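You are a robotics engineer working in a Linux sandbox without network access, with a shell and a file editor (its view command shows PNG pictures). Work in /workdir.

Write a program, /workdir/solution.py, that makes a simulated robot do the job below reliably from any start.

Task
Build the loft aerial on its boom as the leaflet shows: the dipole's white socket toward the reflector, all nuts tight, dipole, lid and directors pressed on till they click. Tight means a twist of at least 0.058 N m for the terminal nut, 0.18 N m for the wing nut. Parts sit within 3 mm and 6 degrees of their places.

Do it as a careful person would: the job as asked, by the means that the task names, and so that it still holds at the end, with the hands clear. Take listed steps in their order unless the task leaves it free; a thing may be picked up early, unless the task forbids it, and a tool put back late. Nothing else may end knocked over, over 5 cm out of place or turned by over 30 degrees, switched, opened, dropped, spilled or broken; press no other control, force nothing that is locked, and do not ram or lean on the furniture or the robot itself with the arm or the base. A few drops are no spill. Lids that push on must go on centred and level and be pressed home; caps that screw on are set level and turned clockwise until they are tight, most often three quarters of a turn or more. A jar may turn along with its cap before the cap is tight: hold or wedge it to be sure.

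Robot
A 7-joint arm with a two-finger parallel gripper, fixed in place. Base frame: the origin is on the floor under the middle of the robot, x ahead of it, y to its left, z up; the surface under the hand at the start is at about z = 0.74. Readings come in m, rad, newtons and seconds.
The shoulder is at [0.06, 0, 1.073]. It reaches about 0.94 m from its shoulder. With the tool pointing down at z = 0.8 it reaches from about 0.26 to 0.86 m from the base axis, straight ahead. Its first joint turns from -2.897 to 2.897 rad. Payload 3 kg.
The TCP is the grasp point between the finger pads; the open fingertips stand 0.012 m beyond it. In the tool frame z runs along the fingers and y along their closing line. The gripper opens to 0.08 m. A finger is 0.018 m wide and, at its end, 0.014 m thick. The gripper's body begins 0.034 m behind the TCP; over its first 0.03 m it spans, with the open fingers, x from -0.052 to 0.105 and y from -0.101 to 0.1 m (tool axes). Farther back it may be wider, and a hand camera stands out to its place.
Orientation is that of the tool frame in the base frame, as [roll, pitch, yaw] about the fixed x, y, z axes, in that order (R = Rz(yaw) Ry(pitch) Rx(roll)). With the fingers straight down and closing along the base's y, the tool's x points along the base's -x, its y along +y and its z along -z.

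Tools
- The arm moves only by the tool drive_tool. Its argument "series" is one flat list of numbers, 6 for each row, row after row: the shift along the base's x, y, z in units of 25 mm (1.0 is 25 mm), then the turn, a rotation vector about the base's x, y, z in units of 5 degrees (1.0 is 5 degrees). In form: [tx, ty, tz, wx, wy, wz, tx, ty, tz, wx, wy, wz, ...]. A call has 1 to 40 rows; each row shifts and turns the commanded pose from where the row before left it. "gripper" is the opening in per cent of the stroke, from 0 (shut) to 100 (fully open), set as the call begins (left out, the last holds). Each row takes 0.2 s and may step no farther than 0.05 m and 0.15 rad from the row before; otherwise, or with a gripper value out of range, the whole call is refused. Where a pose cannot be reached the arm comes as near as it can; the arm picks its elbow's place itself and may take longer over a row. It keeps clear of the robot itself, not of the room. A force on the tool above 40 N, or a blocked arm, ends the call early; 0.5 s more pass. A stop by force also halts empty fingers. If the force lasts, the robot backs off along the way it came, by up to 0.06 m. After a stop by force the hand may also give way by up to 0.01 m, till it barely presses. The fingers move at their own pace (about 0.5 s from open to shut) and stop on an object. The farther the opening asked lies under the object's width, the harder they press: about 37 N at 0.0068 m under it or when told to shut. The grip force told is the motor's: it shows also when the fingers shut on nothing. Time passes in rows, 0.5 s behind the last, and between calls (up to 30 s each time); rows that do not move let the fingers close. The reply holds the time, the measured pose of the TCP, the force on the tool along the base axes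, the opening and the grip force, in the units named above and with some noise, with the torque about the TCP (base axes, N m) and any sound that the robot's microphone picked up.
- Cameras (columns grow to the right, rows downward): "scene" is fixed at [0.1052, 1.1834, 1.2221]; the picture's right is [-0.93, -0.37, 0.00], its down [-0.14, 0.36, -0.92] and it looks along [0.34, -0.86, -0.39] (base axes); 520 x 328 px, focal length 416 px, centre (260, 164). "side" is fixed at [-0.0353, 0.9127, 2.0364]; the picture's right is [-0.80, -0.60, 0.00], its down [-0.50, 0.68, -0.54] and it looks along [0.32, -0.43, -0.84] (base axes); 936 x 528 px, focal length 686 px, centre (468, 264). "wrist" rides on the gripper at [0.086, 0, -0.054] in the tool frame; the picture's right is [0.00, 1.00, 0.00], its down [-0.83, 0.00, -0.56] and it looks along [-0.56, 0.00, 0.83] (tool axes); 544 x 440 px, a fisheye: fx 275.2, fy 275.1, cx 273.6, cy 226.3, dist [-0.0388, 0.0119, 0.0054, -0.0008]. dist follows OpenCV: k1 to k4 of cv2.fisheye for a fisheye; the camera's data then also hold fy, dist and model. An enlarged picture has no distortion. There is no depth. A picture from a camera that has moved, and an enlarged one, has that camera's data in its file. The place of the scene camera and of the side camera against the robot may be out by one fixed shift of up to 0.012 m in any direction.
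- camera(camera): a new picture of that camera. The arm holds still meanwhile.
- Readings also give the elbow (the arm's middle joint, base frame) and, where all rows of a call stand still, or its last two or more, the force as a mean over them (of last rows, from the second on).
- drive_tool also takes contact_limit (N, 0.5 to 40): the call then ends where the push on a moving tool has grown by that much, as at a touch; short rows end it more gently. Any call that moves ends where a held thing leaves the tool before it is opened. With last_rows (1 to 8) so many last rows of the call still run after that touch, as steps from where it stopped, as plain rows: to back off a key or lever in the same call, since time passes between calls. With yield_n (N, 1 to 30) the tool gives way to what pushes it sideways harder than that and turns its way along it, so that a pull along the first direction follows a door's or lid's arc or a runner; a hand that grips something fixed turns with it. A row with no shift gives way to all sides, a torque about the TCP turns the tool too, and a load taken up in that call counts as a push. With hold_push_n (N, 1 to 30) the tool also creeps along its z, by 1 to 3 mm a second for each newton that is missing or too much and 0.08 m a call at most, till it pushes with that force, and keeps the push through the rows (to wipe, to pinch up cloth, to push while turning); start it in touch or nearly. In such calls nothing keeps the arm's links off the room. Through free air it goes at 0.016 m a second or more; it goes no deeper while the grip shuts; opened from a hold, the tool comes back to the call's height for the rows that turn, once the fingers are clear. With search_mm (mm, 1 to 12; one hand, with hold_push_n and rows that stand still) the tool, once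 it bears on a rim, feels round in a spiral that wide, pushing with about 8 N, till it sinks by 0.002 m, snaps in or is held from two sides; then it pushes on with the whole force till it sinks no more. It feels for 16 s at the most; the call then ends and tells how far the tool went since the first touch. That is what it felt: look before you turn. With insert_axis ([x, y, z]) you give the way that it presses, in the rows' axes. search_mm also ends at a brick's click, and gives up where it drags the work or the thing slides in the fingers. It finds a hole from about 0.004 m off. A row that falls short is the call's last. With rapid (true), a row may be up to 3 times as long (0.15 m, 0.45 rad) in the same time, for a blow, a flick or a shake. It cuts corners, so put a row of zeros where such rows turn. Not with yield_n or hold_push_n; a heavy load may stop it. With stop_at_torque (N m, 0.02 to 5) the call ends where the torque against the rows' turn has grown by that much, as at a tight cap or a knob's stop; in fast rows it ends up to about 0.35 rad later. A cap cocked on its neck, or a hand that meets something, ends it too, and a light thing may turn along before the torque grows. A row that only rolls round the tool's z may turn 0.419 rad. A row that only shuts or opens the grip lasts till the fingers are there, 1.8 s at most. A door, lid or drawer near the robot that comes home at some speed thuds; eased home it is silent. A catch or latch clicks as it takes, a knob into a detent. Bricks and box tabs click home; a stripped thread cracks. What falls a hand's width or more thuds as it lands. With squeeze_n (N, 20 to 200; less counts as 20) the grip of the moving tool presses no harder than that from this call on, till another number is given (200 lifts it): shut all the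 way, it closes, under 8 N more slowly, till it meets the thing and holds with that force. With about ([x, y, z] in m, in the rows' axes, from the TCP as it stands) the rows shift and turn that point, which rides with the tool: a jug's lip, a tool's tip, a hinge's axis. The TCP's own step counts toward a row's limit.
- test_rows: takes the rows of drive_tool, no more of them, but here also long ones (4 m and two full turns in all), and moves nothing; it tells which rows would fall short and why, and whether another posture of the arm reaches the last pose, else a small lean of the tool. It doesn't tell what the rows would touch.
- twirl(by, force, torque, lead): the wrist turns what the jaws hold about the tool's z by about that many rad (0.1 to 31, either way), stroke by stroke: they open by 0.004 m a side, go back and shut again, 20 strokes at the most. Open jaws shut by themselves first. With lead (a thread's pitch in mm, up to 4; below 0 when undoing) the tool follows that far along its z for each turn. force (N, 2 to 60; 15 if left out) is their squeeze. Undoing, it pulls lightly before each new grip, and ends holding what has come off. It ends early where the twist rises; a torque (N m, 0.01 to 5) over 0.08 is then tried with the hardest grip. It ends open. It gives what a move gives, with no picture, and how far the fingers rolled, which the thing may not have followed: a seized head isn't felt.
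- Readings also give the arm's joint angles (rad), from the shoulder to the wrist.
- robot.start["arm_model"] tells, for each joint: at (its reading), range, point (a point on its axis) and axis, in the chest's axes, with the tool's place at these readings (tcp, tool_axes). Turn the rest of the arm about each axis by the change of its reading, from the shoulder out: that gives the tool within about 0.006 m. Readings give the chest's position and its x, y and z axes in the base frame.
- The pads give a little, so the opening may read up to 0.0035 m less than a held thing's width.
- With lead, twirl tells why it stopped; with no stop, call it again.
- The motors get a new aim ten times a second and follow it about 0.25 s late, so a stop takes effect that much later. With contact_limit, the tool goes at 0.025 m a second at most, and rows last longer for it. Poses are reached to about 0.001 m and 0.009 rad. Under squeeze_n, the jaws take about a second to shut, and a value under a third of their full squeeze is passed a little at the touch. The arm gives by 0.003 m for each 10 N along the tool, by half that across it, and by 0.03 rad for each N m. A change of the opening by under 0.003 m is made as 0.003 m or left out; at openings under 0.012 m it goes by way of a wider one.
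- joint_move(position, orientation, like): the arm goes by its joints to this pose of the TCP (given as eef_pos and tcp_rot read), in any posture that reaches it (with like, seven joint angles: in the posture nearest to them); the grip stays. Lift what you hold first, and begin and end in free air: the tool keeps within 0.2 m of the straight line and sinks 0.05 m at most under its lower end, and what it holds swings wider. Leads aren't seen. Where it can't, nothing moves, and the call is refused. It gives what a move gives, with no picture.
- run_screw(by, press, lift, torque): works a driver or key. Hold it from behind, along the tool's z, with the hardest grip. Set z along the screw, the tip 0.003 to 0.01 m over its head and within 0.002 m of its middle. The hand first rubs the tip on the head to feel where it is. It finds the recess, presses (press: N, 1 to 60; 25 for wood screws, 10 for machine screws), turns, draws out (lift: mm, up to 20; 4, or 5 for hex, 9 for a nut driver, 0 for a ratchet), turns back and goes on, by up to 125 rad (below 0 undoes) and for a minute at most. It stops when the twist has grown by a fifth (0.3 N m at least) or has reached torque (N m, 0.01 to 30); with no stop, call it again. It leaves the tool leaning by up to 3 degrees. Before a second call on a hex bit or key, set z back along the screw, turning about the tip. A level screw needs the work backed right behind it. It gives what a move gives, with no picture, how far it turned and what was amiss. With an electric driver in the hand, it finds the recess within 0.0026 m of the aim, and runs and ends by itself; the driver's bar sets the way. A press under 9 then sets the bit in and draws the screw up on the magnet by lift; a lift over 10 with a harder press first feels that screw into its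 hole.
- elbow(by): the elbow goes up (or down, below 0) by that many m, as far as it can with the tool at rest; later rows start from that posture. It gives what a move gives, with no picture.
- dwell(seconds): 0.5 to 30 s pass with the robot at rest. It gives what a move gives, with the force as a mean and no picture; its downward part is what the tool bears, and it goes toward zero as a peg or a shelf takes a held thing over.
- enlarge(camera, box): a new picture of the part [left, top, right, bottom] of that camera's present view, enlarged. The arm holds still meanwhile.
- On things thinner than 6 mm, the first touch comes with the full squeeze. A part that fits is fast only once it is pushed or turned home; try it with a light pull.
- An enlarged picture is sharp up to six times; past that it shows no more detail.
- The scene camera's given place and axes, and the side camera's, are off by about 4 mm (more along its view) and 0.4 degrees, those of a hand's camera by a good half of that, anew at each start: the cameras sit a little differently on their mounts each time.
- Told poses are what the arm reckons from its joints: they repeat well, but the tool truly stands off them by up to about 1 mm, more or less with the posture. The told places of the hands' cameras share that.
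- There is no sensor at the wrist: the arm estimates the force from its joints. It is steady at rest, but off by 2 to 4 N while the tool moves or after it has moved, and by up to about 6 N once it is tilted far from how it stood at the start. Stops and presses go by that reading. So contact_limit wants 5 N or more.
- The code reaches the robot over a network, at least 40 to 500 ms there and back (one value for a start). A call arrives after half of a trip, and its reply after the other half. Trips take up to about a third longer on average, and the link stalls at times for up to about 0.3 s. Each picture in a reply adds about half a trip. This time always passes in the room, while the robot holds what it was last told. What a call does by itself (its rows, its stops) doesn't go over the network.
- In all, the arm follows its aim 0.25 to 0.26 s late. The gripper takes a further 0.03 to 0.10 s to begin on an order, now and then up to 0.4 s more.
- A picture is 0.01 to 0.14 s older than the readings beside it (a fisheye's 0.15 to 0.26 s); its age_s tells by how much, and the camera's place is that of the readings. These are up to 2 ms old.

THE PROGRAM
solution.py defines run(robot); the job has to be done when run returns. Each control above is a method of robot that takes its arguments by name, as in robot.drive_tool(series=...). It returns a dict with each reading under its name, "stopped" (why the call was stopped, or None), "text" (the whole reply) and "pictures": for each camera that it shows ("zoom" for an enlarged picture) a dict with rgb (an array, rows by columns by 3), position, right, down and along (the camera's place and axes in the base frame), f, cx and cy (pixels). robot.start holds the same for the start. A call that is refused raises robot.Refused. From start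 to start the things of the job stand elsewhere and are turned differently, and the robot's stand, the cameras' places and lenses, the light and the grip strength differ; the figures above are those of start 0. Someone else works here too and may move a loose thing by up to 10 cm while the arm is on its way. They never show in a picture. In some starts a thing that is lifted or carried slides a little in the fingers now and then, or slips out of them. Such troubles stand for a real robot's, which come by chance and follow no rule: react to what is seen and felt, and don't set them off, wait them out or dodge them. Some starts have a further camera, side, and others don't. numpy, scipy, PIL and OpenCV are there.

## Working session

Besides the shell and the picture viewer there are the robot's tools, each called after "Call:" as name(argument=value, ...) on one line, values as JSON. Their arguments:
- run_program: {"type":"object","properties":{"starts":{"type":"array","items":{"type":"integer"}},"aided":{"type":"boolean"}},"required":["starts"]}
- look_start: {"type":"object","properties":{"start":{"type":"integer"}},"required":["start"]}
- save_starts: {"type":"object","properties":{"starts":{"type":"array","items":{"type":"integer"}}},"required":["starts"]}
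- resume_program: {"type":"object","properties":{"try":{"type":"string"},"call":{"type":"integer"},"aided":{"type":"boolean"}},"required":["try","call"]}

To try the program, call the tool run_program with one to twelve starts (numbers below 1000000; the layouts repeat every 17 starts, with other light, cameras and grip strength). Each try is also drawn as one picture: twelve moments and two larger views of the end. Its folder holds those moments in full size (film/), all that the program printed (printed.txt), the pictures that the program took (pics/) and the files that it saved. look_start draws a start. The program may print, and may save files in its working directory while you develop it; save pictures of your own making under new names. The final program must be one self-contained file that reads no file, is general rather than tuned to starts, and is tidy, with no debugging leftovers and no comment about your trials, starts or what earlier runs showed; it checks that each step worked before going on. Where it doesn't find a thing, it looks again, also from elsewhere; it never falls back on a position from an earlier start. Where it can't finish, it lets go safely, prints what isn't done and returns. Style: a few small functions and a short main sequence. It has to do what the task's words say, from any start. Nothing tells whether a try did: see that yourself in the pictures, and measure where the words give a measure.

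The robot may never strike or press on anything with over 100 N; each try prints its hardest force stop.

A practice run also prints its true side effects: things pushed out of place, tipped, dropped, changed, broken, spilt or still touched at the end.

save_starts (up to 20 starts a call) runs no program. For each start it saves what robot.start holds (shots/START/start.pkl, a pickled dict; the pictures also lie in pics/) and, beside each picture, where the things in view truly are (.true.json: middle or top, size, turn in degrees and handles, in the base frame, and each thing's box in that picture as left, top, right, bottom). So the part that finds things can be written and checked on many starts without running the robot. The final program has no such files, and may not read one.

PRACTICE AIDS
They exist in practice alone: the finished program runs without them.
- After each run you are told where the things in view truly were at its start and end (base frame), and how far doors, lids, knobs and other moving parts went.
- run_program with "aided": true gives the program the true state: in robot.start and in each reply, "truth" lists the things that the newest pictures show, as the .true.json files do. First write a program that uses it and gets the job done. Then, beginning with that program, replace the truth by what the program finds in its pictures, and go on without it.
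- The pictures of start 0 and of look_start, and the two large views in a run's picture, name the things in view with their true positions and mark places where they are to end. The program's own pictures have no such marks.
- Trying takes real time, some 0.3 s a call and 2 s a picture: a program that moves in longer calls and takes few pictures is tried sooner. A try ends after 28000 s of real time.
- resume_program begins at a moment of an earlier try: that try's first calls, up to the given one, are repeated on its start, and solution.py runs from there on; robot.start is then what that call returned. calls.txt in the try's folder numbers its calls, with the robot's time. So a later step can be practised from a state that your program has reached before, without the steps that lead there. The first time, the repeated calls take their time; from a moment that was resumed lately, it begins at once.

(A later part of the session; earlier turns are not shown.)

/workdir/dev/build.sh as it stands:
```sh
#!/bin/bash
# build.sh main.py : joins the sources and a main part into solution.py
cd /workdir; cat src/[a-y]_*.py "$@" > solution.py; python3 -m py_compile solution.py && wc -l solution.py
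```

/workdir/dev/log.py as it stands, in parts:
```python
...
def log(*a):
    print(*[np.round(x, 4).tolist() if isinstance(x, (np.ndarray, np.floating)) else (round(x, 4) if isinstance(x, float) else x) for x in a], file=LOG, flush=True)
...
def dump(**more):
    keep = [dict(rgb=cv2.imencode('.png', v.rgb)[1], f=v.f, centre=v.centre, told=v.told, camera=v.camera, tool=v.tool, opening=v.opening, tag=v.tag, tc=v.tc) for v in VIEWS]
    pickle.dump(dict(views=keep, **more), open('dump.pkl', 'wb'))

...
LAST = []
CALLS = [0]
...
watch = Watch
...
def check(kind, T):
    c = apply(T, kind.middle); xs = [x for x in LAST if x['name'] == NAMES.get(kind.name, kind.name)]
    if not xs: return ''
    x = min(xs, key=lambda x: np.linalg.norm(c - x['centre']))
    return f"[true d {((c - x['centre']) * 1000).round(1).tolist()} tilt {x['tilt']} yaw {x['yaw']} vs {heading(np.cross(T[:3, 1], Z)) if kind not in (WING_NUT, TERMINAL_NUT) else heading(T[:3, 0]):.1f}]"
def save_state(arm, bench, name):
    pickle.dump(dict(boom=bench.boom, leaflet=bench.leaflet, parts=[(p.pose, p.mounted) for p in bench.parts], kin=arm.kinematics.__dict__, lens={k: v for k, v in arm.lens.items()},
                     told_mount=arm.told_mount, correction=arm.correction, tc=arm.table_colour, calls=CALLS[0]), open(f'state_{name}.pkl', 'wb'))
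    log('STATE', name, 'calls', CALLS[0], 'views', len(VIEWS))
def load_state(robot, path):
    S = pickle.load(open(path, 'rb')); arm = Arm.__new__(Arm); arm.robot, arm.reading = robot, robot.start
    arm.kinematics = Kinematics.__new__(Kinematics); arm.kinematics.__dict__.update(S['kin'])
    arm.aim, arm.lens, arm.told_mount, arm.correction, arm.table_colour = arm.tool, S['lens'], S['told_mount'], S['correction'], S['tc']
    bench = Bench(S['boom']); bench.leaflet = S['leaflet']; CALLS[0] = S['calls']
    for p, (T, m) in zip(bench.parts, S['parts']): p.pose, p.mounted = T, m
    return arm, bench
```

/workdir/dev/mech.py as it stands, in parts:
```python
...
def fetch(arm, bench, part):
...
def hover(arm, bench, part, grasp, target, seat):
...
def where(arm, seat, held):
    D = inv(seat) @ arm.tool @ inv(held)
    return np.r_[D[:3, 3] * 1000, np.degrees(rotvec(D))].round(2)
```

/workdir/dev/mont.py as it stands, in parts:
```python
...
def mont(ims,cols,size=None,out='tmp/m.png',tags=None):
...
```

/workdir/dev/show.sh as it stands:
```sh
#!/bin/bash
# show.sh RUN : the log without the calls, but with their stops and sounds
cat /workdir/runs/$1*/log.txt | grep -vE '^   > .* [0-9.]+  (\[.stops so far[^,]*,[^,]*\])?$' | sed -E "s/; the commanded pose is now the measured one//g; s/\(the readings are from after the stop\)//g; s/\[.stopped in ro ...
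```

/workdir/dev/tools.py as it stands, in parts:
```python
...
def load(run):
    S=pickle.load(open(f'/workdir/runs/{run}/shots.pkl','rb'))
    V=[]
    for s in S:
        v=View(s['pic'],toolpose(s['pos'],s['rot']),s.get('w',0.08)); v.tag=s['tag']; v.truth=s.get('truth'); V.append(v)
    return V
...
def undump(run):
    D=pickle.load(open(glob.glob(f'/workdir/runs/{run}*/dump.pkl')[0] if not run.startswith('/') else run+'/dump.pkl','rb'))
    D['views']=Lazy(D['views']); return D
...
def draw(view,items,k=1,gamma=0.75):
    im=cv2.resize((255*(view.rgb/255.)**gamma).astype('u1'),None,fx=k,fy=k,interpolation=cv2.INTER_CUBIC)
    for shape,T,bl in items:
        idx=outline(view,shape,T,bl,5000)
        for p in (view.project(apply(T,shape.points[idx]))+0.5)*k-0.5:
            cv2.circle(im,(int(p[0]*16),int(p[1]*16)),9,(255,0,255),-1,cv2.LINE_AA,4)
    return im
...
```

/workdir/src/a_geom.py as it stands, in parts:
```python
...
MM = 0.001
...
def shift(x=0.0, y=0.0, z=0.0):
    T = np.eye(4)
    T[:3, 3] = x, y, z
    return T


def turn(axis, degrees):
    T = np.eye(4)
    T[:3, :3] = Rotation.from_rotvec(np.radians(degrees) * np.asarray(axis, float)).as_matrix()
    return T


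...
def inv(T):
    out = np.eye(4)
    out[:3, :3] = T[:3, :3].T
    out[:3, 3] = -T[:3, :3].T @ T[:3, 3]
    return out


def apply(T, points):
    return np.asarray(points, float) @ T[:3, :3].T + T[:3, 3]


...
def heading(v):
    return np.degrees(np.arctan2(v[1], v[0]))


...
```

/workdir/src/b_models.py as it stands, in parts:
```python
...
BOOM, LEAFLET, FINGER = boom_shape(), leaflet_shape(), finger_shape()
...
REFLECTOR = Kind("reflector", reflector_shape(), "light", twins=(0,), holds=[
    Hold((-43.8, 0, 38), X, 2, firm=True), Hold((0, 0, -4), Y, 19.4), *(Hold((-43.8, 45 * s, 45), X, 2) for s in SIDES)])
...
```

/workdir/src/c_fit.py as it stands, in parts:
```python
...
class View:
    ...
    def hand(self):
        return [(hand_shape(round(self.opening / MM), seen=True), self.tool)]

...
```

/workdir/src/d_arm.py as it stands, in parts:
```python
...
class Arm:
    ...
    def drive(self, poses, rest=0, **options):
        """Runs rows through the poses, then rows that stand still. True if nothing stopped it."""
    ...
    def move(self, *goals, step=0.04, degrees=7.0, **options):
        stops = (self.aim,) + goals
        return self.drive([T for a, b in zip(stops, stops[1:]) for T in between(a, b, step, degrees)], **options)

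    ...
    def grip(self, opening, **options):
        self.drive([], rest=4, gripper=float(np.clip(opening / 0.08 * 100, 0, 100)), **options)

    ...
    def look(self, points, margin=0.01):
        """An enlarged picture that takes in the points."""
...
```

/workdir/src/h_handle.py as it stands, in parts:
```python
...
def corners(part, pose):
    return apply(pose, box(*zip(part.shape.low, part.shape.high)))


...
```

```bash
cd /workdir && cat runs/017*/log.txt | cut -c1-900; python3 - <<'E'
exec(open('/workdir/dev/tools.py').read())
D=undump('017'); 
print([v.rgb.shape for v in D['views'][:]])
mont([v.rgb for v in D['views'][:]])
E
cat dev/mont.py
```

```text
[0.62, -0.12, 43.17, -0.28, -0.17, 0.39]
   > 147.8 drive_tool {'series': 6, 'contact_limit': 12} p [0.151, 0.655, 0.8721] F [0.6, 1.7, -0.2] Tz 0.07 w 0.0018 31.6  
[-0.12, 0.45, 14.06, 0.12, 0.12, -0.12]
   > 153.1 drive_tool {'series': 5, 'hold_push_n': 12, 'search_mm': 3} p [0.1487, 0.6563, 0.8583] F [-0.7, -0.8, 1.0] Tz 0.03 w 0.0018 32.0 stopped in row 5: it sank and bears again, or is held from two sides; the commanded pose is now the measured one ['the tool went since the first touch: [-0.0021, 0.0012, -0.0104]', 'stopped in row 5: it sank and bears again, or is held from two sides; the commanded pose is now the measured one']
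[-2.04, 0.25, 1.01, 0.24, -0.87, 0.45] time: 153.1
eef_pos: [0.1487, 0.6563, 0.8583]
tcp_rot: [-3.133, 0.002, -2.35]
contact_force: [-0.7, -0.8, 1.0]
mean force: [0.69, 0.51, 6.39]
wrist_torque: [0.09, 0.15, 0.03]
gripper_width: 0.0018
grip_force: 32.0
joint angles: [1.407, 0.613, 0.033, 1.763, -0.038, 0.771, 0.67]
elbow: [0.0982, 0.2461, 1.284]
joints allow a turn about the tool's z of: [1.92, -4.887]
the tool went since the first touch: [-0.0021, 0.0012, -0.0104]
chest position: [-0.0003, -0.0001, 1.073]
chest axes: [[1.0, 0.0, 0.0], [0.0, 1.0, 0.0], [0.0, 0.0, 1.0]]
stopped in row 5: it sank and bears again, or is held from two sides; the commanded pose is now the measured one
[true d [1.1, 0.1, 1.3] tilt 0 yaw -45.0 vs -44.7]
[(544, 544, 3), (544, 544, 3)]
import sys,pickle,cv2,numpy as np
def mont(ims,cols,size=None,out='tmp/m.png',tags=None):
    size=size or 544
    res=[]
    for i,im in enumerate(ims):
        h,w=im.shape[:2]; k=size/max(h,w)
        im=cv2.resize(im,(int(w*k),int(h*k)),interpolation=cv2.INTER_AREA)
        c=np.zeros((size,size,3),np.uint8); c[:im.shape[0],:im.shape[1]]=im
        if tags: cv2.putText(c,str(tags[i]),(4,16),0,0.5,(255,255,0),1)
        res.append(c)
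    while len(res)%cols: res.append(res[0]*0)
    cv2.imwrite('/workdir/'+out,np.vstack([np.hstack(res[j:j+cols]) for j in range(0,len(res),cols)])[...,::-1])
if __name__=='__main__':
    S=pickle.load(open(sys.argv[1]+'/shots.pkl','rb'))
    idx=eval(sys.argv[2]) if len(sys.argv)>2 else range(len(S))
    cols=int(sys.argv[3]) if len(sys.argv)>3 else 3
    size=int(sys.argv[4]) if len(sys.argv)>4 else 544
    mont([S[i]['pic']['rgb'] for i in idx],cols,size,tags=[f"{i} {S[i]['tag']}" for i in idx])Traceback (most recent call last):
  File "<stdin>", line 4, in <module>
TypeError: mont() missing 1 required positional argument: 'cols'
```

```bash
cd /workdir && python3 - <<'E'
exec(open('/workdir/dev/tools.py').read())
D=undump('017'); 
S=pickle.load(open('runs/016_start222/state_hover0.pkl','rb'))
held, seat, h = pickle.load(open('/workdir/runs/016_start222/hover0.pkl', 'rb'))
boom=seat
ims=[]
for v in D['views'][:]:
    P=v.tool@inv(held)
    ims.append(draw(v,[(REFLECTOR.shape,P,v.hand()),(BOOM,boom,v.hand()+[(REFLECTOR.shape,P)])],2))
mont(ims,2,900)
E
```

```text
(no output)
```

View /workdir/tmp/m.png

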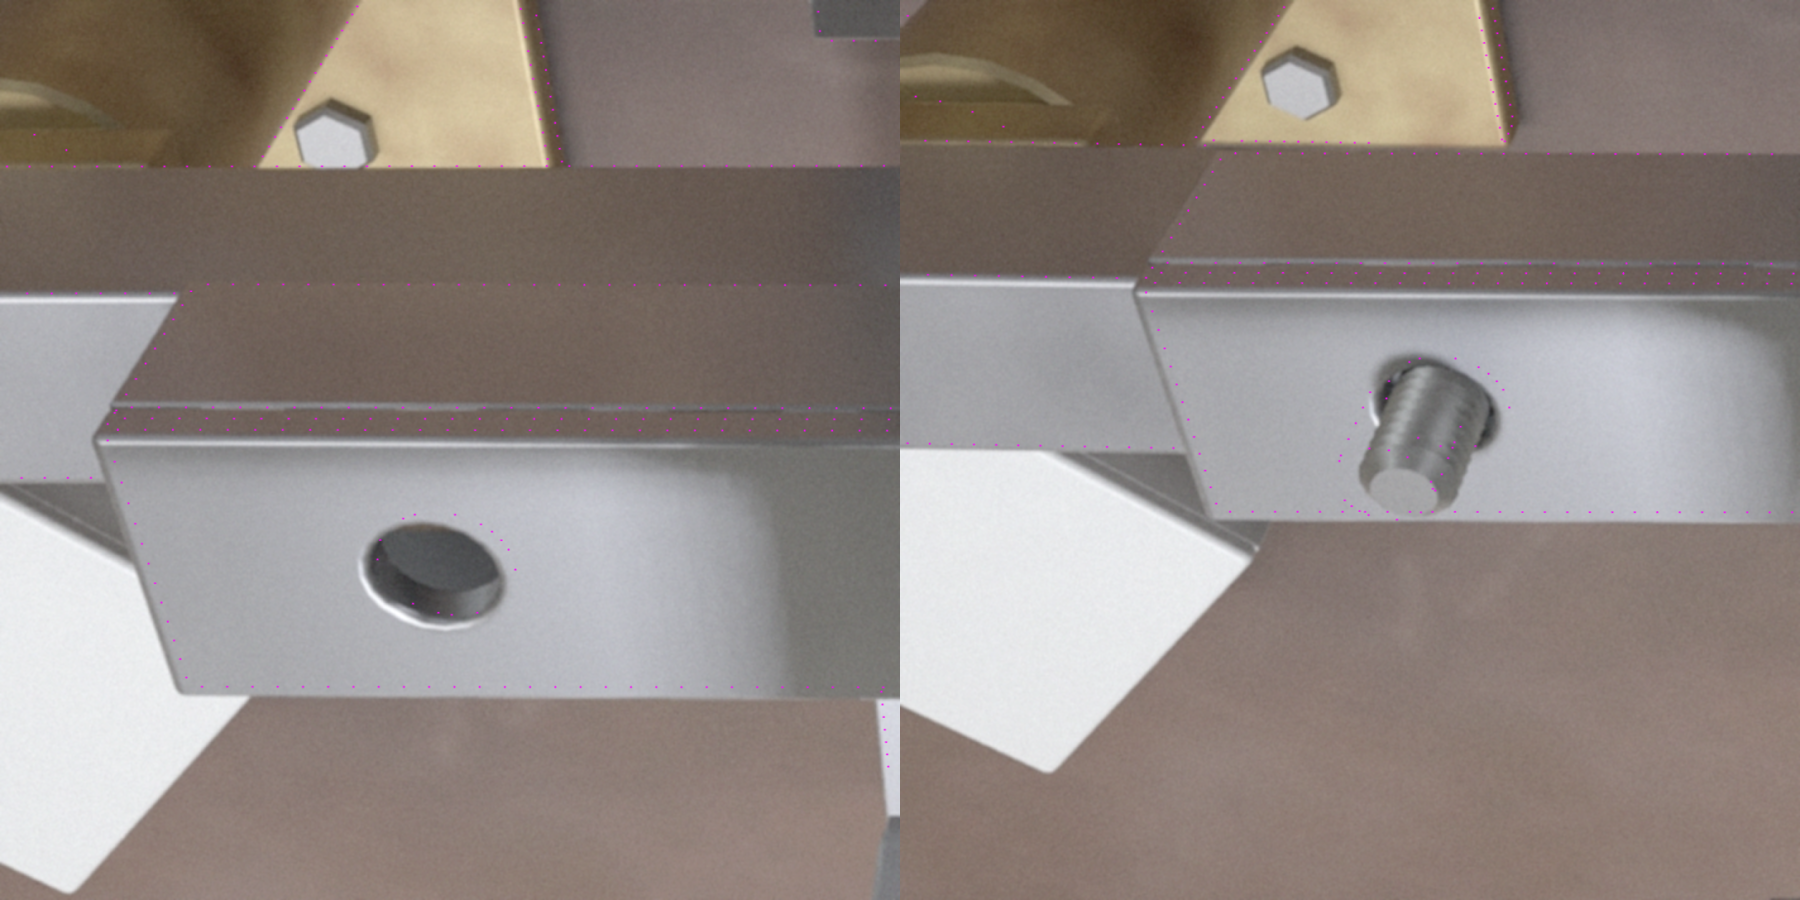

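```bash
cd /workdir && cat > dev/e8.py <<'E'
def run(robot):
    robot = watch(robot)
    try:
        arm, bench = load_state(robot, '/workdir/runs/016_start222/state_hover0.pkl')
        held, seat, h = pickle.load(open('/workdir/runs/016_start222/hover0.pkl', 'rb'))
        CALLS[0] = 88
        part = bench.parts[0]
        arm.drive([], rest=3, hold_push_n=10); log(where(arm, seat, held))
        arm.grip(0.012); arm.move(shift(z=0.04) @ arm.aim)
        part.pose, part.mounted = bench.seat(part), True
        arm.look(corners(part, seat)); log('mounted', check(part.kind, part.pose))
        save_state(arm, bench, 'm0')
        part = bench.parts[1]
        grasp, target, seat = fetch(arm, bench, part)
        held, seat, h = hover(arm, bench, part, grasp, target, seat)
        save_state(arm, bench, f'hover1'); pickle.dump((held, seat, h), open(f'hover1.pkl', 'wb'))
    except Exception:
        log(traceback.format_exc())
    dump()
E
dev/build.sh dev/log.py dev/mech.py dev/e8.py; tail -5 runs/017*/calls.txt
```

```text
1288 solution.py
84 145.9 s drive_tool
85 147.8 s drive_tool
86 148.0 s enlarge
87 153.1 s drive_tool
88 153.3 s enlarge
```

Call:
resume_program(try="017_start222", call=88, aided=true)

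```text
start 222: the program ran to its end; ended at 238 s after 41 calls; force stops 0; side effects: ae wing is still touched; picture: runs/018_start222/film.png
truly, at the start (base frame, m): matching board middle [0.354, 0.51, 0.747], turned -43.0 degrees; reflector screen middle [0.107, 0.833, 0.785], turned 136.0 degrees; long director middle [0.54, 0.386, 0.75], turned 156.0 degrees; long director middle [0.695, 0.307, 0.754], turned 51.0 degrees; medium director middle [0.559, 0.245, 0.75], turned -46.0 degrees; medium director middle [0.702, 0.45, 0.75], turned -142.0 degrees; short director middle [0.468, 0.114, 0.754], turned 60.0 degrees; short director middle [0.63, 0.173, 0.75], turned 62.0 degrees; short director middle [0.296, 0.388, 0.75], turned -90.0 degrees; folded dipole middle [0.166, 0.715, 0.758], turned 126.0 degrees; terminal nut middle [0.378, 0.212, 0.747], turned -96.0 degrees; terminal nut middle [0.289, 0.267, 0.747], turned 10.0 degrees; junction lid middle [0.29, 0.61, 0.755], turned -176.0 degrees; wing nut middle [0.101, 0.451, 0.747], turned 52.0 degrees; aerial leaflet middle [0.524, 0.722, 0.873], turned -45.0 degrees
truly, at the end (base frame, m): matching board middle [0.354, 0.51, 0.747], turned -43.0 degrees; reflector screen middle [0.171, 0.636, 0.825], turned -45.0 degrees; long director middle [0.54, 0.386, 0.75], turned 156.0 degrees; long director middle [0.695, 0.307, 0.754], turned 51.0 degrees; medium director middle [0.559, 0.245, 0.75], turned -46.0 degrees; medium director middle [0.702, 0.45, 0.75], turned -142.0 degrees; short director middle [0.468, 0.114, 0.754], turned 60.0 degrees; short director middle [0.63, 0.173, 0.75], turned 62.0 degrees; short director middle [0.296, 0.388, 0.75], turned -90.0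 degrees; folded dipole middle [-0.015, 0.662, 0.758], turned 86.0 degrees; terminal nut middle [0.378, 0.212, 0.747], turned -96.0 degrees; terminal nut middle [0.289, 0.267, 0.747], turned 10.0 degrees; junction lid middle [0.29, 0.61, 0.755], turned -176.0 degrees; wing nut middle [0.183, 0.624, 0.845], turned 135.0 degrees; aerial leaflet middle [0.524, 0.722, 0.873], turned -45.0 degrees
```

```bash
cd /workdir && dev/show.sh 018; python3 - <<'E'
exec(open('/workdir/dev/tools.py').read())
D=undump('018'); 
print([v.rgb.shape for v in D['views'][:]])
mont([v.rgb for v in D['views'][:]],3,544)
E
```

```text
[-1.97, 0.7, 1.11, 0.23, -0.87, 0.39]
mounted [true d [0.9, -0.8, 0.4] tilt 0 yaw -45.0 vs -45.1]
STATE m0 calls 92 views 1
locate wing nut q 0.914900004863739 sight 0.9993000030517578 share 0.8478 moved 1.674 z 0.0656 [true d [1.6, 0.3, 0.3] tilt 90 yaw 52.0 vs 52.2]
PREP wing nut hold 1 twist 0 lean -48.0 34.24
standoff 0.5742 [0.8798, -0.7506, -0.0972] 0.9148 [true d [2.4, -0.5, 0.3] tilt 90 yaw 52.0 vs 51.7]
gripped 32.4 34.2 [0.2669, 0.0494, -0.0041]
   > 198.6 drive_tool {'series': 3, 'contact_limit': 6} p [0.1508, 0.4132, 0.7589] F [-1.9, 2.7, 1.4] Tz 0.15 w 0.0324 32.4 stopped in row 3: the force on the tool changed by as much as was asked; the commanded pose now lies on the row's line, as far along as 
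down [-0.5136, -0.5192, 2.4673]
locate wing nut q 0.6388999819755554 sight 0.9988999962806702 share 0.6694 moved 0.9524 z 0.9999 [true d [0.1, -0.3, 0.3] tilt 0 yaw 13.0 vs 12.8]
standoff 0.6283 [0.9609, 0.1778, 0.0174] 2.553 [true d [1.5, -0.1, 0.3] tilt 0 yaw 13.0 vs 12.7]
gripped 12.9 13.8 [-0.1339, 0.1227, 0.1136]
in hand wing nut 0.7143 [-0.9257, 0.2452, -0.4286] [-0.0474, -0.0568, -0.2891] [true d [0.0, -0.1, 0.6] tilt 3 yaw 135.0 vs 135.6]
target 0.8574 [-0.5589, -0.2468, 0.8056] hover 0.016 view 5
STATE hover1 calls 129 views 6
[(544, 544, 3), (544, 544, 3), (544, 544, 3), (544, 544, 3), (544, 544, 3), (544, 544, 3)]
```

View /workdir/tmp/m.png

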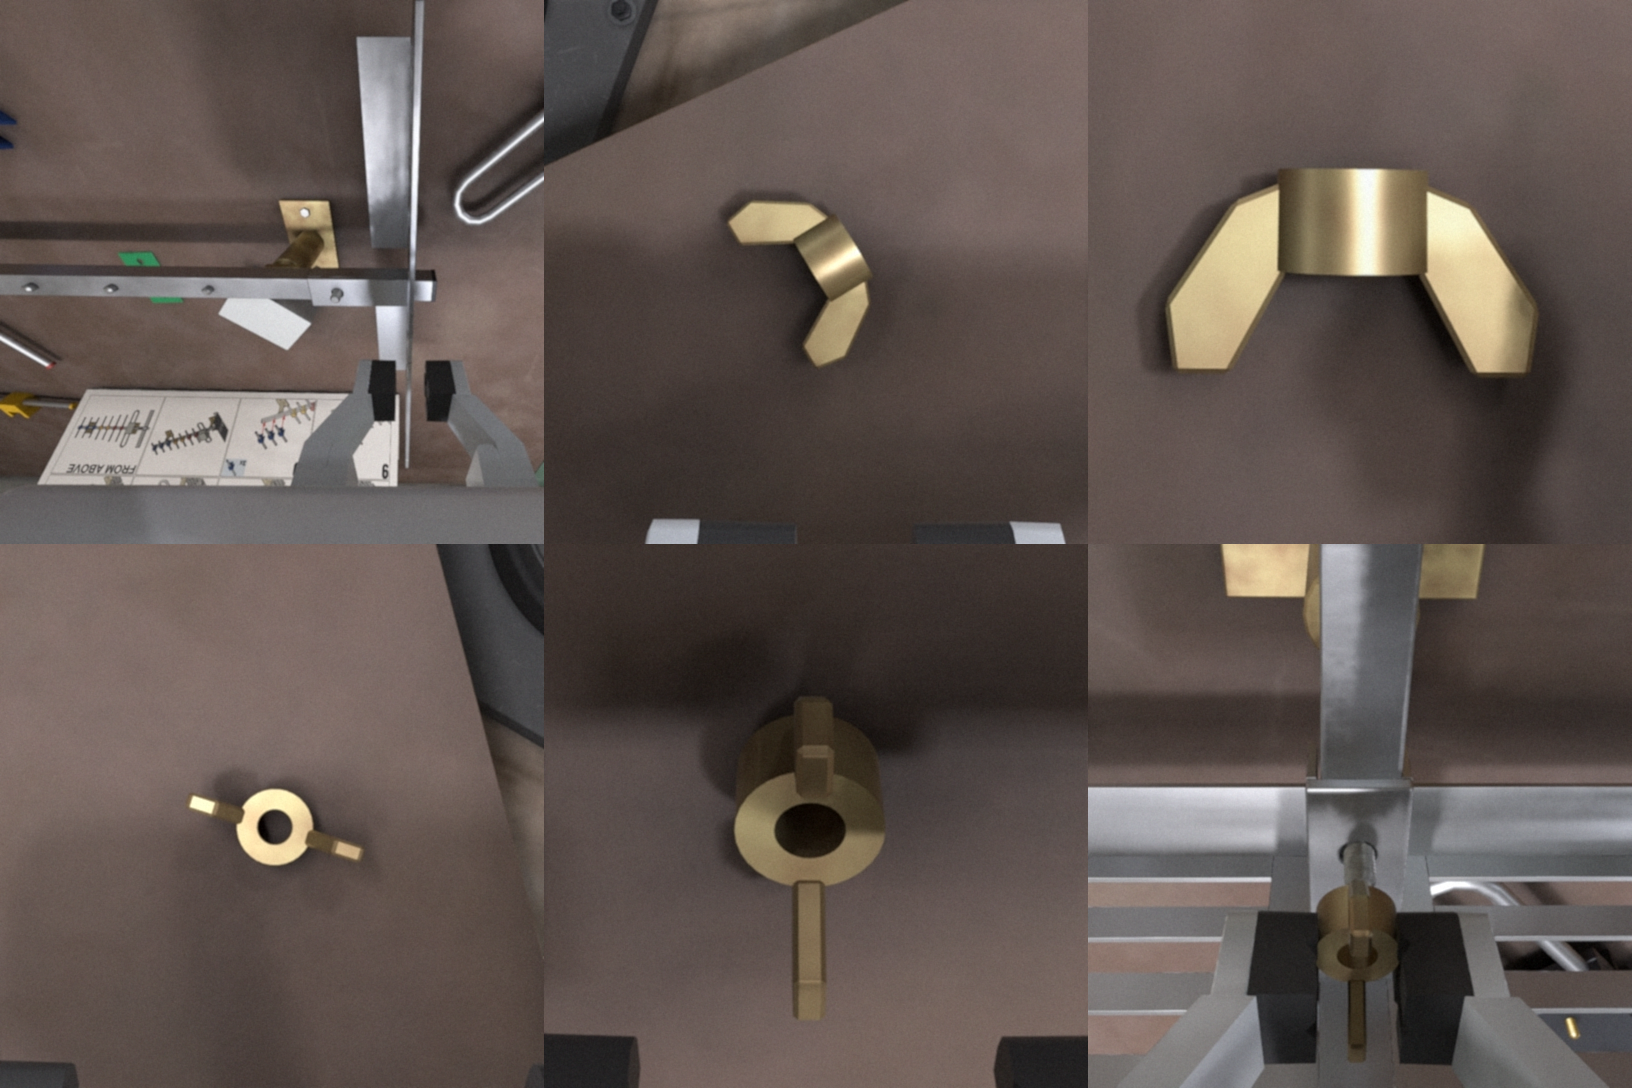

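```bash
cd /workdir && cat > dev/e8.py <<'E'
def run(robot):
    robot = watch(robot)
    try:
        arm, bench = load_state(robot, '/workdir/runs/018_start222/state_hover1.pkl')
        held, seat, h = pickle.load(open('/workdir/runs/018_start222/hover1.pkl', 'rb'))
        part = bench.parts[1]
        log(where(arm, seat, held), arm.joints)
        arm.drive([], rest=5, hold_push_n=8, search_mm=3)
        log(where(arm, seat, held))
        arm.look(apply(seat, (0, 0, 0.01)), 0.025); log(check(part.kind, arm.tool @ inv(held)))
        for k in range(8):
            if arm.joints[6] > 1.6: break
            arm.move(arm.aim @ turn(Z, 24), degrees=12, hold_push_n=4, stop_at_torque=0.3)
            log(where(arm, seat, held), arm.reading['wrist_torque'])
        arm.look(apply(seat, (0, 0, 0.01)), 0.025); log(check(part.kind, arm.tool @ inv(held)))
    except Exception:
        log(traceback.format_exc())
    dump()
E
dev/build.sh dev/log.py dev/mech.py dev/e8.py
```

```text
1287 solution.py
```

Call:
resume_program(try="018_start222", call=129, aided=true)

```text
start 222: the program ran to its end; ended at 255 s after 10 calls; force stops 0; side effects: ae wing is still touched; picture: runs/019_start222/film.png
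truly, at the start (base frame, m): matching board middle [0.354, 0.51, 0.747], turned -43.0 degrees; reflector screen middle [0.107, 0.833, 0.785], turned 136.0 degrees; long director middle [0.54, 0.386, 0.75], turned 156.0 degrees; long director middle [0.695, 0.307, 0.754], turned 51.0 degrees; medium director middle [0.559, 0.245, 0.75], turned -46.0 degrees; medium director middle [0.702, 0.45, 0.75], turned -142.0 degrees; short director middle [0.468, 0.114, 0.754], turned 60.0 degrees; short director middle [0.63, 0.173, 0.75], turned 62.0 degrees; short director middle [0.296, 0.388, 0.75], turned -90.0 degrees; folded dipole middle [0.166, 0.715, 0.758], turned 126.0 degrees; terminal nut middle [0.378, 0.212, 0.747], turned -96.0 degrees; terminal nut middle [0.289, 0.267, 0.747], turned 10.0 degrees; junction lid middle [0.29, 0.61, 0.755], turned -176.0 degrees; wing nut middle [0.101, 0.451, 0.747], turned 52.0 degrees; aerial leaflet middle [0.524, 0.722, 0.873], turned -45.0 degrees
truly, at the end (base frame, m): matching board middle [0.354, 0.51, 0.747], turned -43.0 degrees; reflector screen middle [0.171, 0.636, 0.825], turned -45.0 degrees; long director middle [0.54, 0.386, 0.75], turned 156.0 degrees; long director middle [0.695, 0.307, 0.754], turned 51.0 degrees; medium director middle [0.559, 0.245, 0.75], turned -46.0 degrees; medium director middle [0.702, 0.45, 0.75], turned -142.0 degrees; short director middle [0.468, 0.114, 0.754], turned 60.0 degrees; short director middle [0.63, 0.173, 0.75], turned 62.0 degrees; short director middle [0.296, 0.388, 0.75], turned -90.0 degrees; folded dipole middle [-0.015, 0.662, 0.758], turned 86.0 degrees; terminal nut middle [0.378, 0.212, 0.747], turned -96.0 degrees; terminal nut middle [0.289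, 0.267, 0.747], turned 10.0 degrees; junction lid middle [0.29, 0.61, 0.755], turned -176.0 degrees; wing nut middle [0.18, 0.626, 0.837], turned -9.0 degrees; aerial leaflet middle [0.524, 0.722, 0.873], turned -45.0 degrees
```

```bash
cd /workdir && cat runs/019*/log.txt | cut -c1-330; python3 - <<'E'
exec(open('/workdir/dev/tools.py').read())
D=undump('019'); 
mont([v.rgb for v in D['views'][:]],2,544)
E
```

```text
[-0.14, 0.29, 13.37, 0.12, 0.17, 0.22] [1.192, 0.559, 0.187, 1.895, -0.084, 0.682, -0.939]
   > 245.2 drive_tool {'series': 5, 'hold_push_n': 8, 'search_mm': 3} p [0.1809, 0.6253, 0.8445] F [-0.4, 0.1, 0.8] Tz 0.09 w 0.0122 31.9 stopped in row 5: it sank and bears again, or is held from two sides; the commanded pose is now the measured one ['the tool went since the first touch: [-0.0016, 0.0011, -0.0013]', 'stopped in
[1.2, 0.21, 6.06, 0.29, 0.46, 1.03]
[true d [0.1, -0.1, 0.2] tilt 0 yaw 161.0 vs 135.9]
   > 246.8 drive_tool {'series': 3, 'hold_push_n': 4, 'stop_at_torque': 0.3} p [0.1809, 0.6253, 0.8444] F [-0.3, -1.2, 3.5] Tz -0.01 w 0.0122 31.8  
[1.17, 0.11, 5.96, 1.39, 0.71, -22.77] [0.06, -0.13, -0.01]
   > 247.8 drive_tool {'series': 2, 'hold_push_n': 4, 'stop_at_torque': 0.3} p [0.1808, 0.6253, 0.8443] F [-0.5, -2.6, 5.2] Tz -0.03 w 0.0122 31.8  
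[1.15, 0.11, 5.86, 2.52, 1.01, -47.04] [0.06, -0.15, -0.03]
   > 249.5 drive_tool {'series': 3, 'hold_push_n': 4, 'stop_at_torque': 0.3} p [0.1808, 0.6254, 0.8442] F [0.1, -1.7, 4.7] Tz -0.06 w 0.0122 32.5  
[1.09, -0.03, 5.75, 3.43, 1.29, -71.05] [0.1, 0.1, -0.06]
   > 250.8 drive_tool {'series': 3, 'hold_push_n': 4, 'stop_at_torque': 0.3} p [0.1808, 0.6254, 0.8441] F [0.3, 0.4, 0.7] Tz 0.12 w 0.0122 31.6  
[0.97, 0.04, 5.65, 4.6, 1.73, -94.99] [-0.02, 0.18, 0.12]
   > 252.1 drive_tool {'series': 3, 'hold_push_n': 4, 'stop_at_torque': 0.3} p [0.1808, 0.6255, 0.844] F [-2.0, 0.5, 3.6] Tz 0.03 w 0.0122 32.0  
[0.98, 0.08, 5.54, 5.86, 2.14, -118.8] [-0.16, -0.58, 0.03]
   > 253.4 drive_tool {'series': 3, 'hold_push_n': 4, 'stop_at_torque': 0.3} p [0.181, 0.6256, 0.8439] F [0.4, -0.1, 3.7] Tz -0.05 w 0.0122 32.0  
[0.94, -0.05, 5.45, 7.27, 2.24, -142.71] [0.0, -0.02, -0.05]
   > 254.7 drive_tool {'series': 3, 'hold_push_n': 4, 'stop_at_torque': 0.3} p [0.1809, 0.6256, 0.8438] F [-0.3, -1.6, 5.2] Tz -0.03 w 0.0122 32.3  
[0.93, 0.04, 5.34, 7.96, 2.14, -166.91] [0.11, -0.08, -0.03]
[true d [1.2, -0.6, 0.4] tilt 0 yaw -9.0 vs -32.3]
```

```bash
cd /workdir && cat > dev/e8.py <<'E'
def run(robot):
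    robot = watch(robot)
    try:
        arm, bench = load_state(robot, '/workdir/runs/018_start222/state_hover1.pkl')
        held, seat, h = pickle.load(open('/workdir/runs/018_start222/hover1.pkl', 'rb'))
        part = bench.parts[1]
        arm.grip(0.017)
        z = 5.3
        axis = arm.tool
        for k in range(12):
            lift = shift(z=0.02)
            T = arm.aim
            back = T @ turn(Z, -215)
            arm.drive([shift(z=0.01) @ T, lift @ T] + [lift @ T @ turn(Z, -a) for a in np.linspace(0, 215, 11)[1:]] + [lift @ back])
            z = max(0, z - 0.75 * (k > 0))
            low = shift(z=seat[2, 3] + (15.5 + z) * MM - back[2, 3]) @ back
            arm.move(low, step=0.01, contact_limit=8)
            free = arm.drive([low @ turn(Z, a) for a in np.linspace(0, 215, 19)[1:]], stop_at_torque=0.25)
            arm.look(apply(seat, (0, 0, 0.01)), 0.025); log(k, free, arm.joints[6], check(part.kind, seat @ turn(Z, heading(arm.tool[:3, 0]) - heading(seat[:3, 0]))))
            if not free: break
        out = []
        for k in range(30):
            arm.move(arm.aim @ turn(Z, 2), rest=3)
            arm.look(apply(seat, (0, 0, 0.01)), 0.025)
            x = [x for x in LAST if x['name'] == 'wing nut'][0]
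            log('TQ', round(heading(arm.tool[:3, 0]), 1), x['yaw'], arm.reading['wrist_torque'][2])
            if 'crack' in arm.reading['text'] or abs(arm.reading['wrist_torque'][2]) > 2: break
    except Exception:
        log(traceback.format_exc())
    dump()
E
dev/build.sh dev/log.py dev/mech.py dev/e8.py
```

```text
1299 solution.py
```

Call:
resume_program(try="019_start222", call=139, aided=true)

```text
start 222: the program ran to its end; ended at 327 s after 69 calls; force stops 0; side effects: ae wing is still touched; picture: runs/020_start222/film.png
truly, at the start (base frame, m): matching board middle [0.354, 0.51, 0.747], turned -43.0 degrees; reflector screen middle [0.107, 0.833, 0.785], turned 136.0 degrees; long director middle [0.54, 0.386, 0.75], turned 156.0 degrees; long director middle [0.695, 0.307, 0.754], turned 51.0 degrees; medium director middle [0.559, 0.245, 0.75], turned -46.0 degrees; medium director middle [0.702, 0.45, 0.75], turned -142.0 degrees; short director middle [0.468, 0.114, 0.754], turned 60.0 degrees; short director middle [0.63, 0.173, 0.75], turned 62.0 degrees; short director middle [0.296, 0.388, 0.75], turned -90.0 degrees; folded dipole middle [0.166, 0.715, 0.758], turned 126.0 degrees; terminal nut middle [0.378, 0.212, 0.747], turned -96.0 degrees; terminal nut middle [0.289, 0.267, 0.747], turned 10.0 degrees; junction lid middle [0.29, 0.61, 0.755], turned -176.0 degrees; wing nut middle [0.101, 0.451, 0.747], turned 52.0 degrees; aerial leaflet middle [0.524, 0.722, 0.873], turned -45.0 degrees
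truly, at the end (base frame, m): matching board middle [0.354, 0.51, 0.747], turned -43.0 degrees; reflector screen middle [0.171, 0.636, 0.825], turned -45.0 degrees; long director middle [0.54, 0.386, 0.75], turned 156.0 degrees; long director middle [0.695, 0.307, 0.754], turned 51.0 degrees; medium director middle [0.559, 0.245, 0.75], turned -46.0 degrees; medium director middle [0.702, 0.45, 0.75], turned -142.0 degrees; short director middle [0.468, 0.114, 0.754], turned 60.0 degrees; short director middle [0.63, 0.173, 0.75], turned 62.0 degrees; short director middle [0.296, 0.388, 0.75], turned -90.0 degrees; folded dipole middle [-0.015, 0.662, 0.758], turned 86.0 degrees; terminal nut middle [0.378, 0.212, 0.747], turned -96.0 degrees; terminal nut middle [0.289, 0.267, 0.747], turned 10.0 degrees; junction lid middle [0.29, 0.61, 0.755], turned -176.0 degrees; wing nut middle [0.18, 0.626, 0.837], turned 119.0 degrees; aerial leaflet middle [0.524, 0.722, 0.873], turned -45.0 degrees
```

```bash
cd /workdir && dev/show.sh 020 330 | grep -v ^TQ; grep ^TQ runs/020*/log.txt | cut -c4- | tr '\n' '|'
```

```text
0 True 1.714 [true d [1.1, -0.9, -4.9] tilt 0 yaw -176.0 vs 147.4]
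   > 273.1 drive_tool {'series': 18, 'stop_at_torque': 0.25} p [0.1812, 0.6255, 0.8431] F [-0.3, 1.1, -1.2] Tz 0.19 w 0.017 0.1 stopped in row 4: the torque grew by the amount asked 
1 False -1.037 [true d [1.1, -0.9, -4.9] tilt 0 yaw 176.0 vs -38.8]
-40.5 176.0 0.15|-42.4 174.0 0.04|-44.7 172.0 0.18|-46.7 171.0 0.02|-48.5 169.0 0.07|-50.5 167.0 0.08|-52.6 165.0 0.04|-54.4 163.0 0.1|-56.4 161.0 0.18|-58.7 159.0 0.12|-60.5 157.0 -0.02|-62.7 155.0 0.14|-64.3 153.0 0.05|-66.3 151.0 -0.04|-68.6 149.0 -0.03|-70.4 147.0 0.06|-72.6 145.0 0.08|-74.6 143.0 0.17|-76.4 141.0 0.12|-78.7 139.0 0.16|-80.7 136.0 0.1|-82.5 135.0 0.11|-84.4 133.0 0.18|-86.7 130.0 0.11|-88.6 129.0 0.1|-90.5 126.0 0.02|-92.7 124.0 0.02|-94.4 122.0 0.02|-96.6 120.0 -0.01|-98.4 119.0 0.04|
```

```bash
cd /workdir && cat > dev/e8.py <<'E'
def run(robot):
    robot = watch(robot)
    try:
        arm, bench = load_state(robot, '/workdir/runs/018_start222/state_hover1.pkl')
        held, seat, h = pickle.load(open('/workdir/runs/018_start222/hover1.pkl', 'rb'))
        part = bench.parts[1]
        arm.grip(0.017)
        z = 5.3
        axis = arm.tool
        def nut():
            arm.look(apply(seat, (0, 0, 0.01)), 0.025)
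            return [x for x in LAST if x['name'] == 'wing nut'][0]
        for k in range(12):
            lift = shift(z=0.02)
            T = arm.aim
            back = T @ turn(Z, -215)
            arm.drive([shift(z=0.01) @ T, lift @ T] + [lift @ T @ turn(Z, -a) for a in np.linspace(0, 215, 11)[1:]] + [lift @ back])
            z = max(0, z - 0.75 * (k > 0))
            low = shift(z=seat[2, 3] + (15.5 + z) * MM - back[2, 3]) @ back
            arm.move(low, step=0.01, contact_limit=8)
            free = arm.drive([low @ turn(Z, a) for a in np.linspace(0, 215, 41)[1:]], stop_at_torque=0.45)
            x = nut()
            log(k, free, arm.joints[6], x['centre'], x['yaw'], 'calls', CALLS[0] - 129 + 139)
            if not free: break
        out = []
        for k in range(40):
            arm.drive([], rest=3)
            x = nut()
            log('TQ', round(heading(arm.tool[:3, 0]), 1), x['yaw'], arm.reading['wrist_torque'][2], arm.opening)
            if abs(arm.reading['wrist_torque'][2]) > 3: break
            arm.move(arm.aim @ turn(Z, 1.5))
            if 'crack' in arm.reading['text']: break
    except Exception:
        log(traceback.format_exc())
    dump()
E
dev/build.sh dev/log.py dev/mech.py dev/e8.py
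```

```text
1304 solution.py
```

Call:
resume_program(try="019_start222", call=139, aided=true)

```text
start 222: the program ran to its end; ended at 521 s after 169 calls; force stops 0; side effects: ae wing is still touched; picture: runs/021_start222/film.png
truly, at the start (base frame, m): matching board middle [0.354, 0.51, 0.747], turned -43.0 degrees; reflector screen middle [0.107, 0.833, 0.785], turned 136.0 degrees; long director middle [0.54, 0.386, 0.75], turned 156.0 degrees; long director middle [0.695, 0.307, 0.754], turned 51.0 degrees; medium director middle [0.559, 0.245, 0.75], turned -46.0 degrees; medium director middle [0.702, 0.45, 0.75], turned -142.0 degrees; short director middle [0.468, 0.114, 0.754], turned 60.0 degrees; short director middle [0.63, 0.173, 0.75], turned 62.0 degrees; short director middle [0.296, 0.388, 0.75], turned -90.0 degrees; folded dipole middle [0.166, 0.715, 0.758], turned 126.0 degrees; terminal nut middle [0.378, 0.212, 0.747], turned -96.0 degrees; terminal nut middle [0.289, 0.267, 0.747], turned 10.0 degrees; junction lid middle [0.29, 0.61, 0.755], turned -176.0 degrees; wing nut middle [0.101, 0.451, 0.747], turned 52.0 degrees; aerial leaflet middle [0.524, 0.722, 0.873], turned -45.0 degrees
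truly, at the end (base frame, m): matching board middle [0.354, 0.51, 0.747], turned -43.0 degrees; reflector screen middle [0.171, 0.636, 0.825], turned -45.0 degrees; long director middle [0.54, 0.386, 0.75], turned 156.0 degrees; long director middle [0.695, 0.307, 0.754], turned 51.0 degrees; medium director middle [0.559, 0.245, 0.75], turned -46.0 degrees; medium director middle [0.702, 0.45, 0.75], turned -142.0 degrees; short director middle [0.468, 0.114, 0.754], turned 60.0 degrees; short director middle [0.63, 0.173, 0.75], turned 62.0 degrees; short director middle [0.296, 0.388, 0.75], turned -90.0 degrees; folded dipole middle [-0.015, 0.662, 0.758], turned 86.0 degrees; terminal nut middle [0.378, 0.212, 0.747], turned -96.0 degrees; terminal nut middle [0.289, 0.267, 0.747], turned 10.0 degrees; junction lid middle [0.29, 0.61, 0.755], turned -176.0 degrees; wing nut middle [0.18, 0.626, 0.832], turned 63.0 degrees; aerial leaflet middle [0.524, 0.722, 0.873], turned -45.0 degrees
```

```bash
cd /workdir && dev/show.sh 021 330 | grep -v ^TQ; grep ^TQ runs/021*/log.txt | cut -c4- | tr '\n' '|'
```

```text
0 True 1.726 [0.18, 0.626, 0.837] -176.0 calls 144
1 True 1.682 [0.18, 0.626, 0.837] 4.0 calls 148
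2 True 1.672 [0.18, 0.626, 0.836] -177.0 calls 152
3 True 1.637 [0.18, 0.626, 0.836] 3.0 calls 156
4 True 1.614 [0.18, 0.626, 0.835] -178.0 calls 160
5 True 1.593 [0.18, 0.626, 0.835] 4.0 calls 164
6 True 1.573 [0.18, 0.626, 0.834] -176.0 calls 168
7 True 1.559 [0.18, 0.626, 0.834] 4.0 calls 172
8 True 1.539 [0.18, 0.626, 0.833] -177.0 calls 176
9 True 1.525 [0.18, 0.626, 0.833] 2.0 calls 180
10 True 1.499 [0.18, 0.626, 0.832] -177.0 calls 184
   > 420.4 drive_tool {'series': 40, 'stop_at_torque': 0.45} p [0.1805, 0.6255, 0.8393] F [0.3, -0.5, 0.8] Tz 0.43 w 0.0163 13.3 stopped in row 20: the torque grew by the amount asked 
11 False -0.278 [0.18, 0.626, 0.832] 117.0 calls 188
-99.8 116.0 0.4 0.0161|-101.2 116.0 0.57 0.0163|-102.6 115.0 0.61 0.0166|-103.9 114.0 0.58 0.0168|-105.5 113.0 0.52 0.017|-106.9 112.0 0.54 0.017|-108.3 109.0 0.84 0.0159|-109.4 106.0 0.77 0.0152|-111.0 103.0 0.69 0.0145|-112.3 101.0 0.71 0.0143|-115.1 99.0 -0.02 0.017|-116.9 99.0 0.14 0.017|-118.3 99.0 0.16 0.0175|-118.2 98.0 0.87 0.0156|-120.0 96.0 0.81 0.0154|-121.2 94.0 0.91 0.015|-122.9 92.0 0.73 0.0147|-124.6 90.0 0.9 0.0147|-125.8 89.0 0.89 0.0147|-127.2 87.0 0.86 0.0147|-128.9 86.0 0.87 0.0147|-130.4 84.0 0.94 0.0147|-131.8 83.0 0.89 0.015|-133.4 82.0 0.95 0.015|-134.7 81.0 1.03 0.0152|-136.4 79.0 0.9 0.0154|-137.8 78.0 0.93 0.0154|-139.4 77.0 0.95 0.0156|-140.9 76.0 0.89 0.0156|-142.4 75.0 0.89 0.0159|-143.8 73.0 0.77 0.0161|-145.3 72.0 0.83 0.0161|-146.8 71.0 0.9 0.0163|-148.2 70.0 1.01 0.0166|-149.8 69.0 0.93 0.0168|-151.2 68.0 0.94 0.0168|-152.7 66.0 0.95 0.017|-154.1 65.0 0.98 0.0173|-155.5 64.0 1.0 0.0175|-157.3 63.0 0.92 0.0179|
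```

```bash
cd /workdir && cat >> dev/mech.py <<'E'

def mount(arm, bench, k, push, width=3):
    part = bench.parts[k]
    grasp, target, seat = fetch(arm, bench, part)
    held, seat, h = hover(arm, bench, part, grasp, target, seat)
    save_state(arm, bench, f'hover{k}'); pickle.dump((held, seat, h, grasp.hold.width), open(f'hover{k}.pkl', 'wb'))
    log('at', where(arm, seat, held))
    arm.drive([], rest=5, hold_push_n=push, search_mm=width)
    log('in', where(arm, seat, held))
    arm.look(apply(seat, (0, 0, 0.01)), 0.035); log(check(part.kind, arm.tool @ inv(held)))
    return part, grasp, held, seat

def leave(arm, bench, part, grasp):
    arm.grip(min(0.08, grasp.hold.width + 0.006)); arm.move(shift(z=0.04) @ arm.aim)
    part.pose, part.mounted = bench.seat(part), True
    arm.look(corners(part, part.pose)); log('mounted', check(part.kind, part.pose))
    save_state(arm, bench, f'm{bench.parts.index(part)}')
E
cat > dev/e8.py <<'E'
def run(robot):
    robot = watch(robot)
    try:
        arm, bench = load_state(robot, '/workdir/runs/018_start222/state_hover1.pkl')
        CALLS[0] = 188
        part = bench.parts[1]
        arm.move(arm.aim @ turn(Z, -10)); arm.move(shift(z=0.05) @ arm.aim)
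        part.pose, part.mounted = bench.seat(part), True
        part, grasp, held, seat = mount(arm, bench, 2, 25)
        leave(arm, bench, part, grasp)
        part, grasp, held, seat = mount(arm, bench, 3, 6)
        leave(arm, bench, part, grasp)
        part, grasp, held, seat = mount(arm, bench, 4, 6)
    except Exception:
        log(traceback.format_exc())
    dump()
E
dev/build.sh dev/log.py dev/mech.py dev/e8.py
```

```text
1302 solution.py
```

Call:
resume_program(try="021_start222", call=188, aided=true)

```text
start 222: the program ran to its end; ended at 652 s after 111 calls; force stops 0; side effects: ae nut0 is still touched; picture: runs/022_start222/film.png
truly, at the start (base frame, m): matching board middle [0.354, 0.51, 0.747], turned -43.0 degrees; reflector screen middle [0.107, 0.833, 0.785], turned 136.0 degrees; long director middle [0.54, 0.386, 0.75], turned 156.0 degrees; long director middle [0.695, 0.307, 0.754], turned 51.0 degrees; medium director middle [0.559, 0.245, 0.75], turned -46.0 degrees; medium director middle [0.702, 0.45, 0.75], turned -142.0 degrees; short director middle [0.468, 0.114, 0.754], turned 60.0 degrees; short director middle [0.63, 0.173, 0.75], turned 62.0 degrees; short director middle [0.296, 0.388, 0.75], turned -90.0 degrees; folded dipole middle [0.166, 0.715, 0.758], turned 126.0 degrees; terminal nut middle [0.378, 0.212, 0.747], turned -96.0 degrees; terminal nut middle [0.289, 0.267, 0.747], turned 10.0 degrees; junction lid middle [0.29, 0.61, 0.755], turned -176.0 degrees; wing nut middle [0.101, 0.451, 0.747], turned 52.0 degrees; aerial leaflet middle [0.524, 0.722, 0.873], turned -45.0 degrees
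truly, at the end (base frame, m): matching board middle [0.237, 0.568, 0.843], turned 135.0 degrees; reflector screen middle [0.171, 0.636, 0.825], turned -45.0 degrees; long director middle [0.54, 0.386, 0.75], turned 156.0 degrees; long director middle [0.695, 0.307, 0.754], turned 51.0 degrees; medium director middle [0.559, 0.245, 0.75], turned -46.0 degrees; medium director middle [0.702, 0.45, 0.75], turned -142.0 degrees; short director middle [0.468, 0.114, 0.754], turned 60.0 degrees; short director middle [0.63, 0.173, 0.75], turned 62.0 degrees; short director middle [0.296, 0.388, 0.75], turned -90.0 degrees; folded dipole middle [0.232, 0.574, 0.826], turned -45.0 degrees; terminal nut middle [0.224, 0.556, 0.851], turned -168.0 degrees; terminal nut middle [0.289, 0.267, 0.747], turned 10.0 degrees; junction lid middle [0.29, 0.61, 0.755], turned -176.0 degrees; wing nut middle [0.18, 0.626, 0.832], turned 117.0 degrees; aerial leaflet middle [0.524, 0.722, 0.873], turned -45.0 degrees
```

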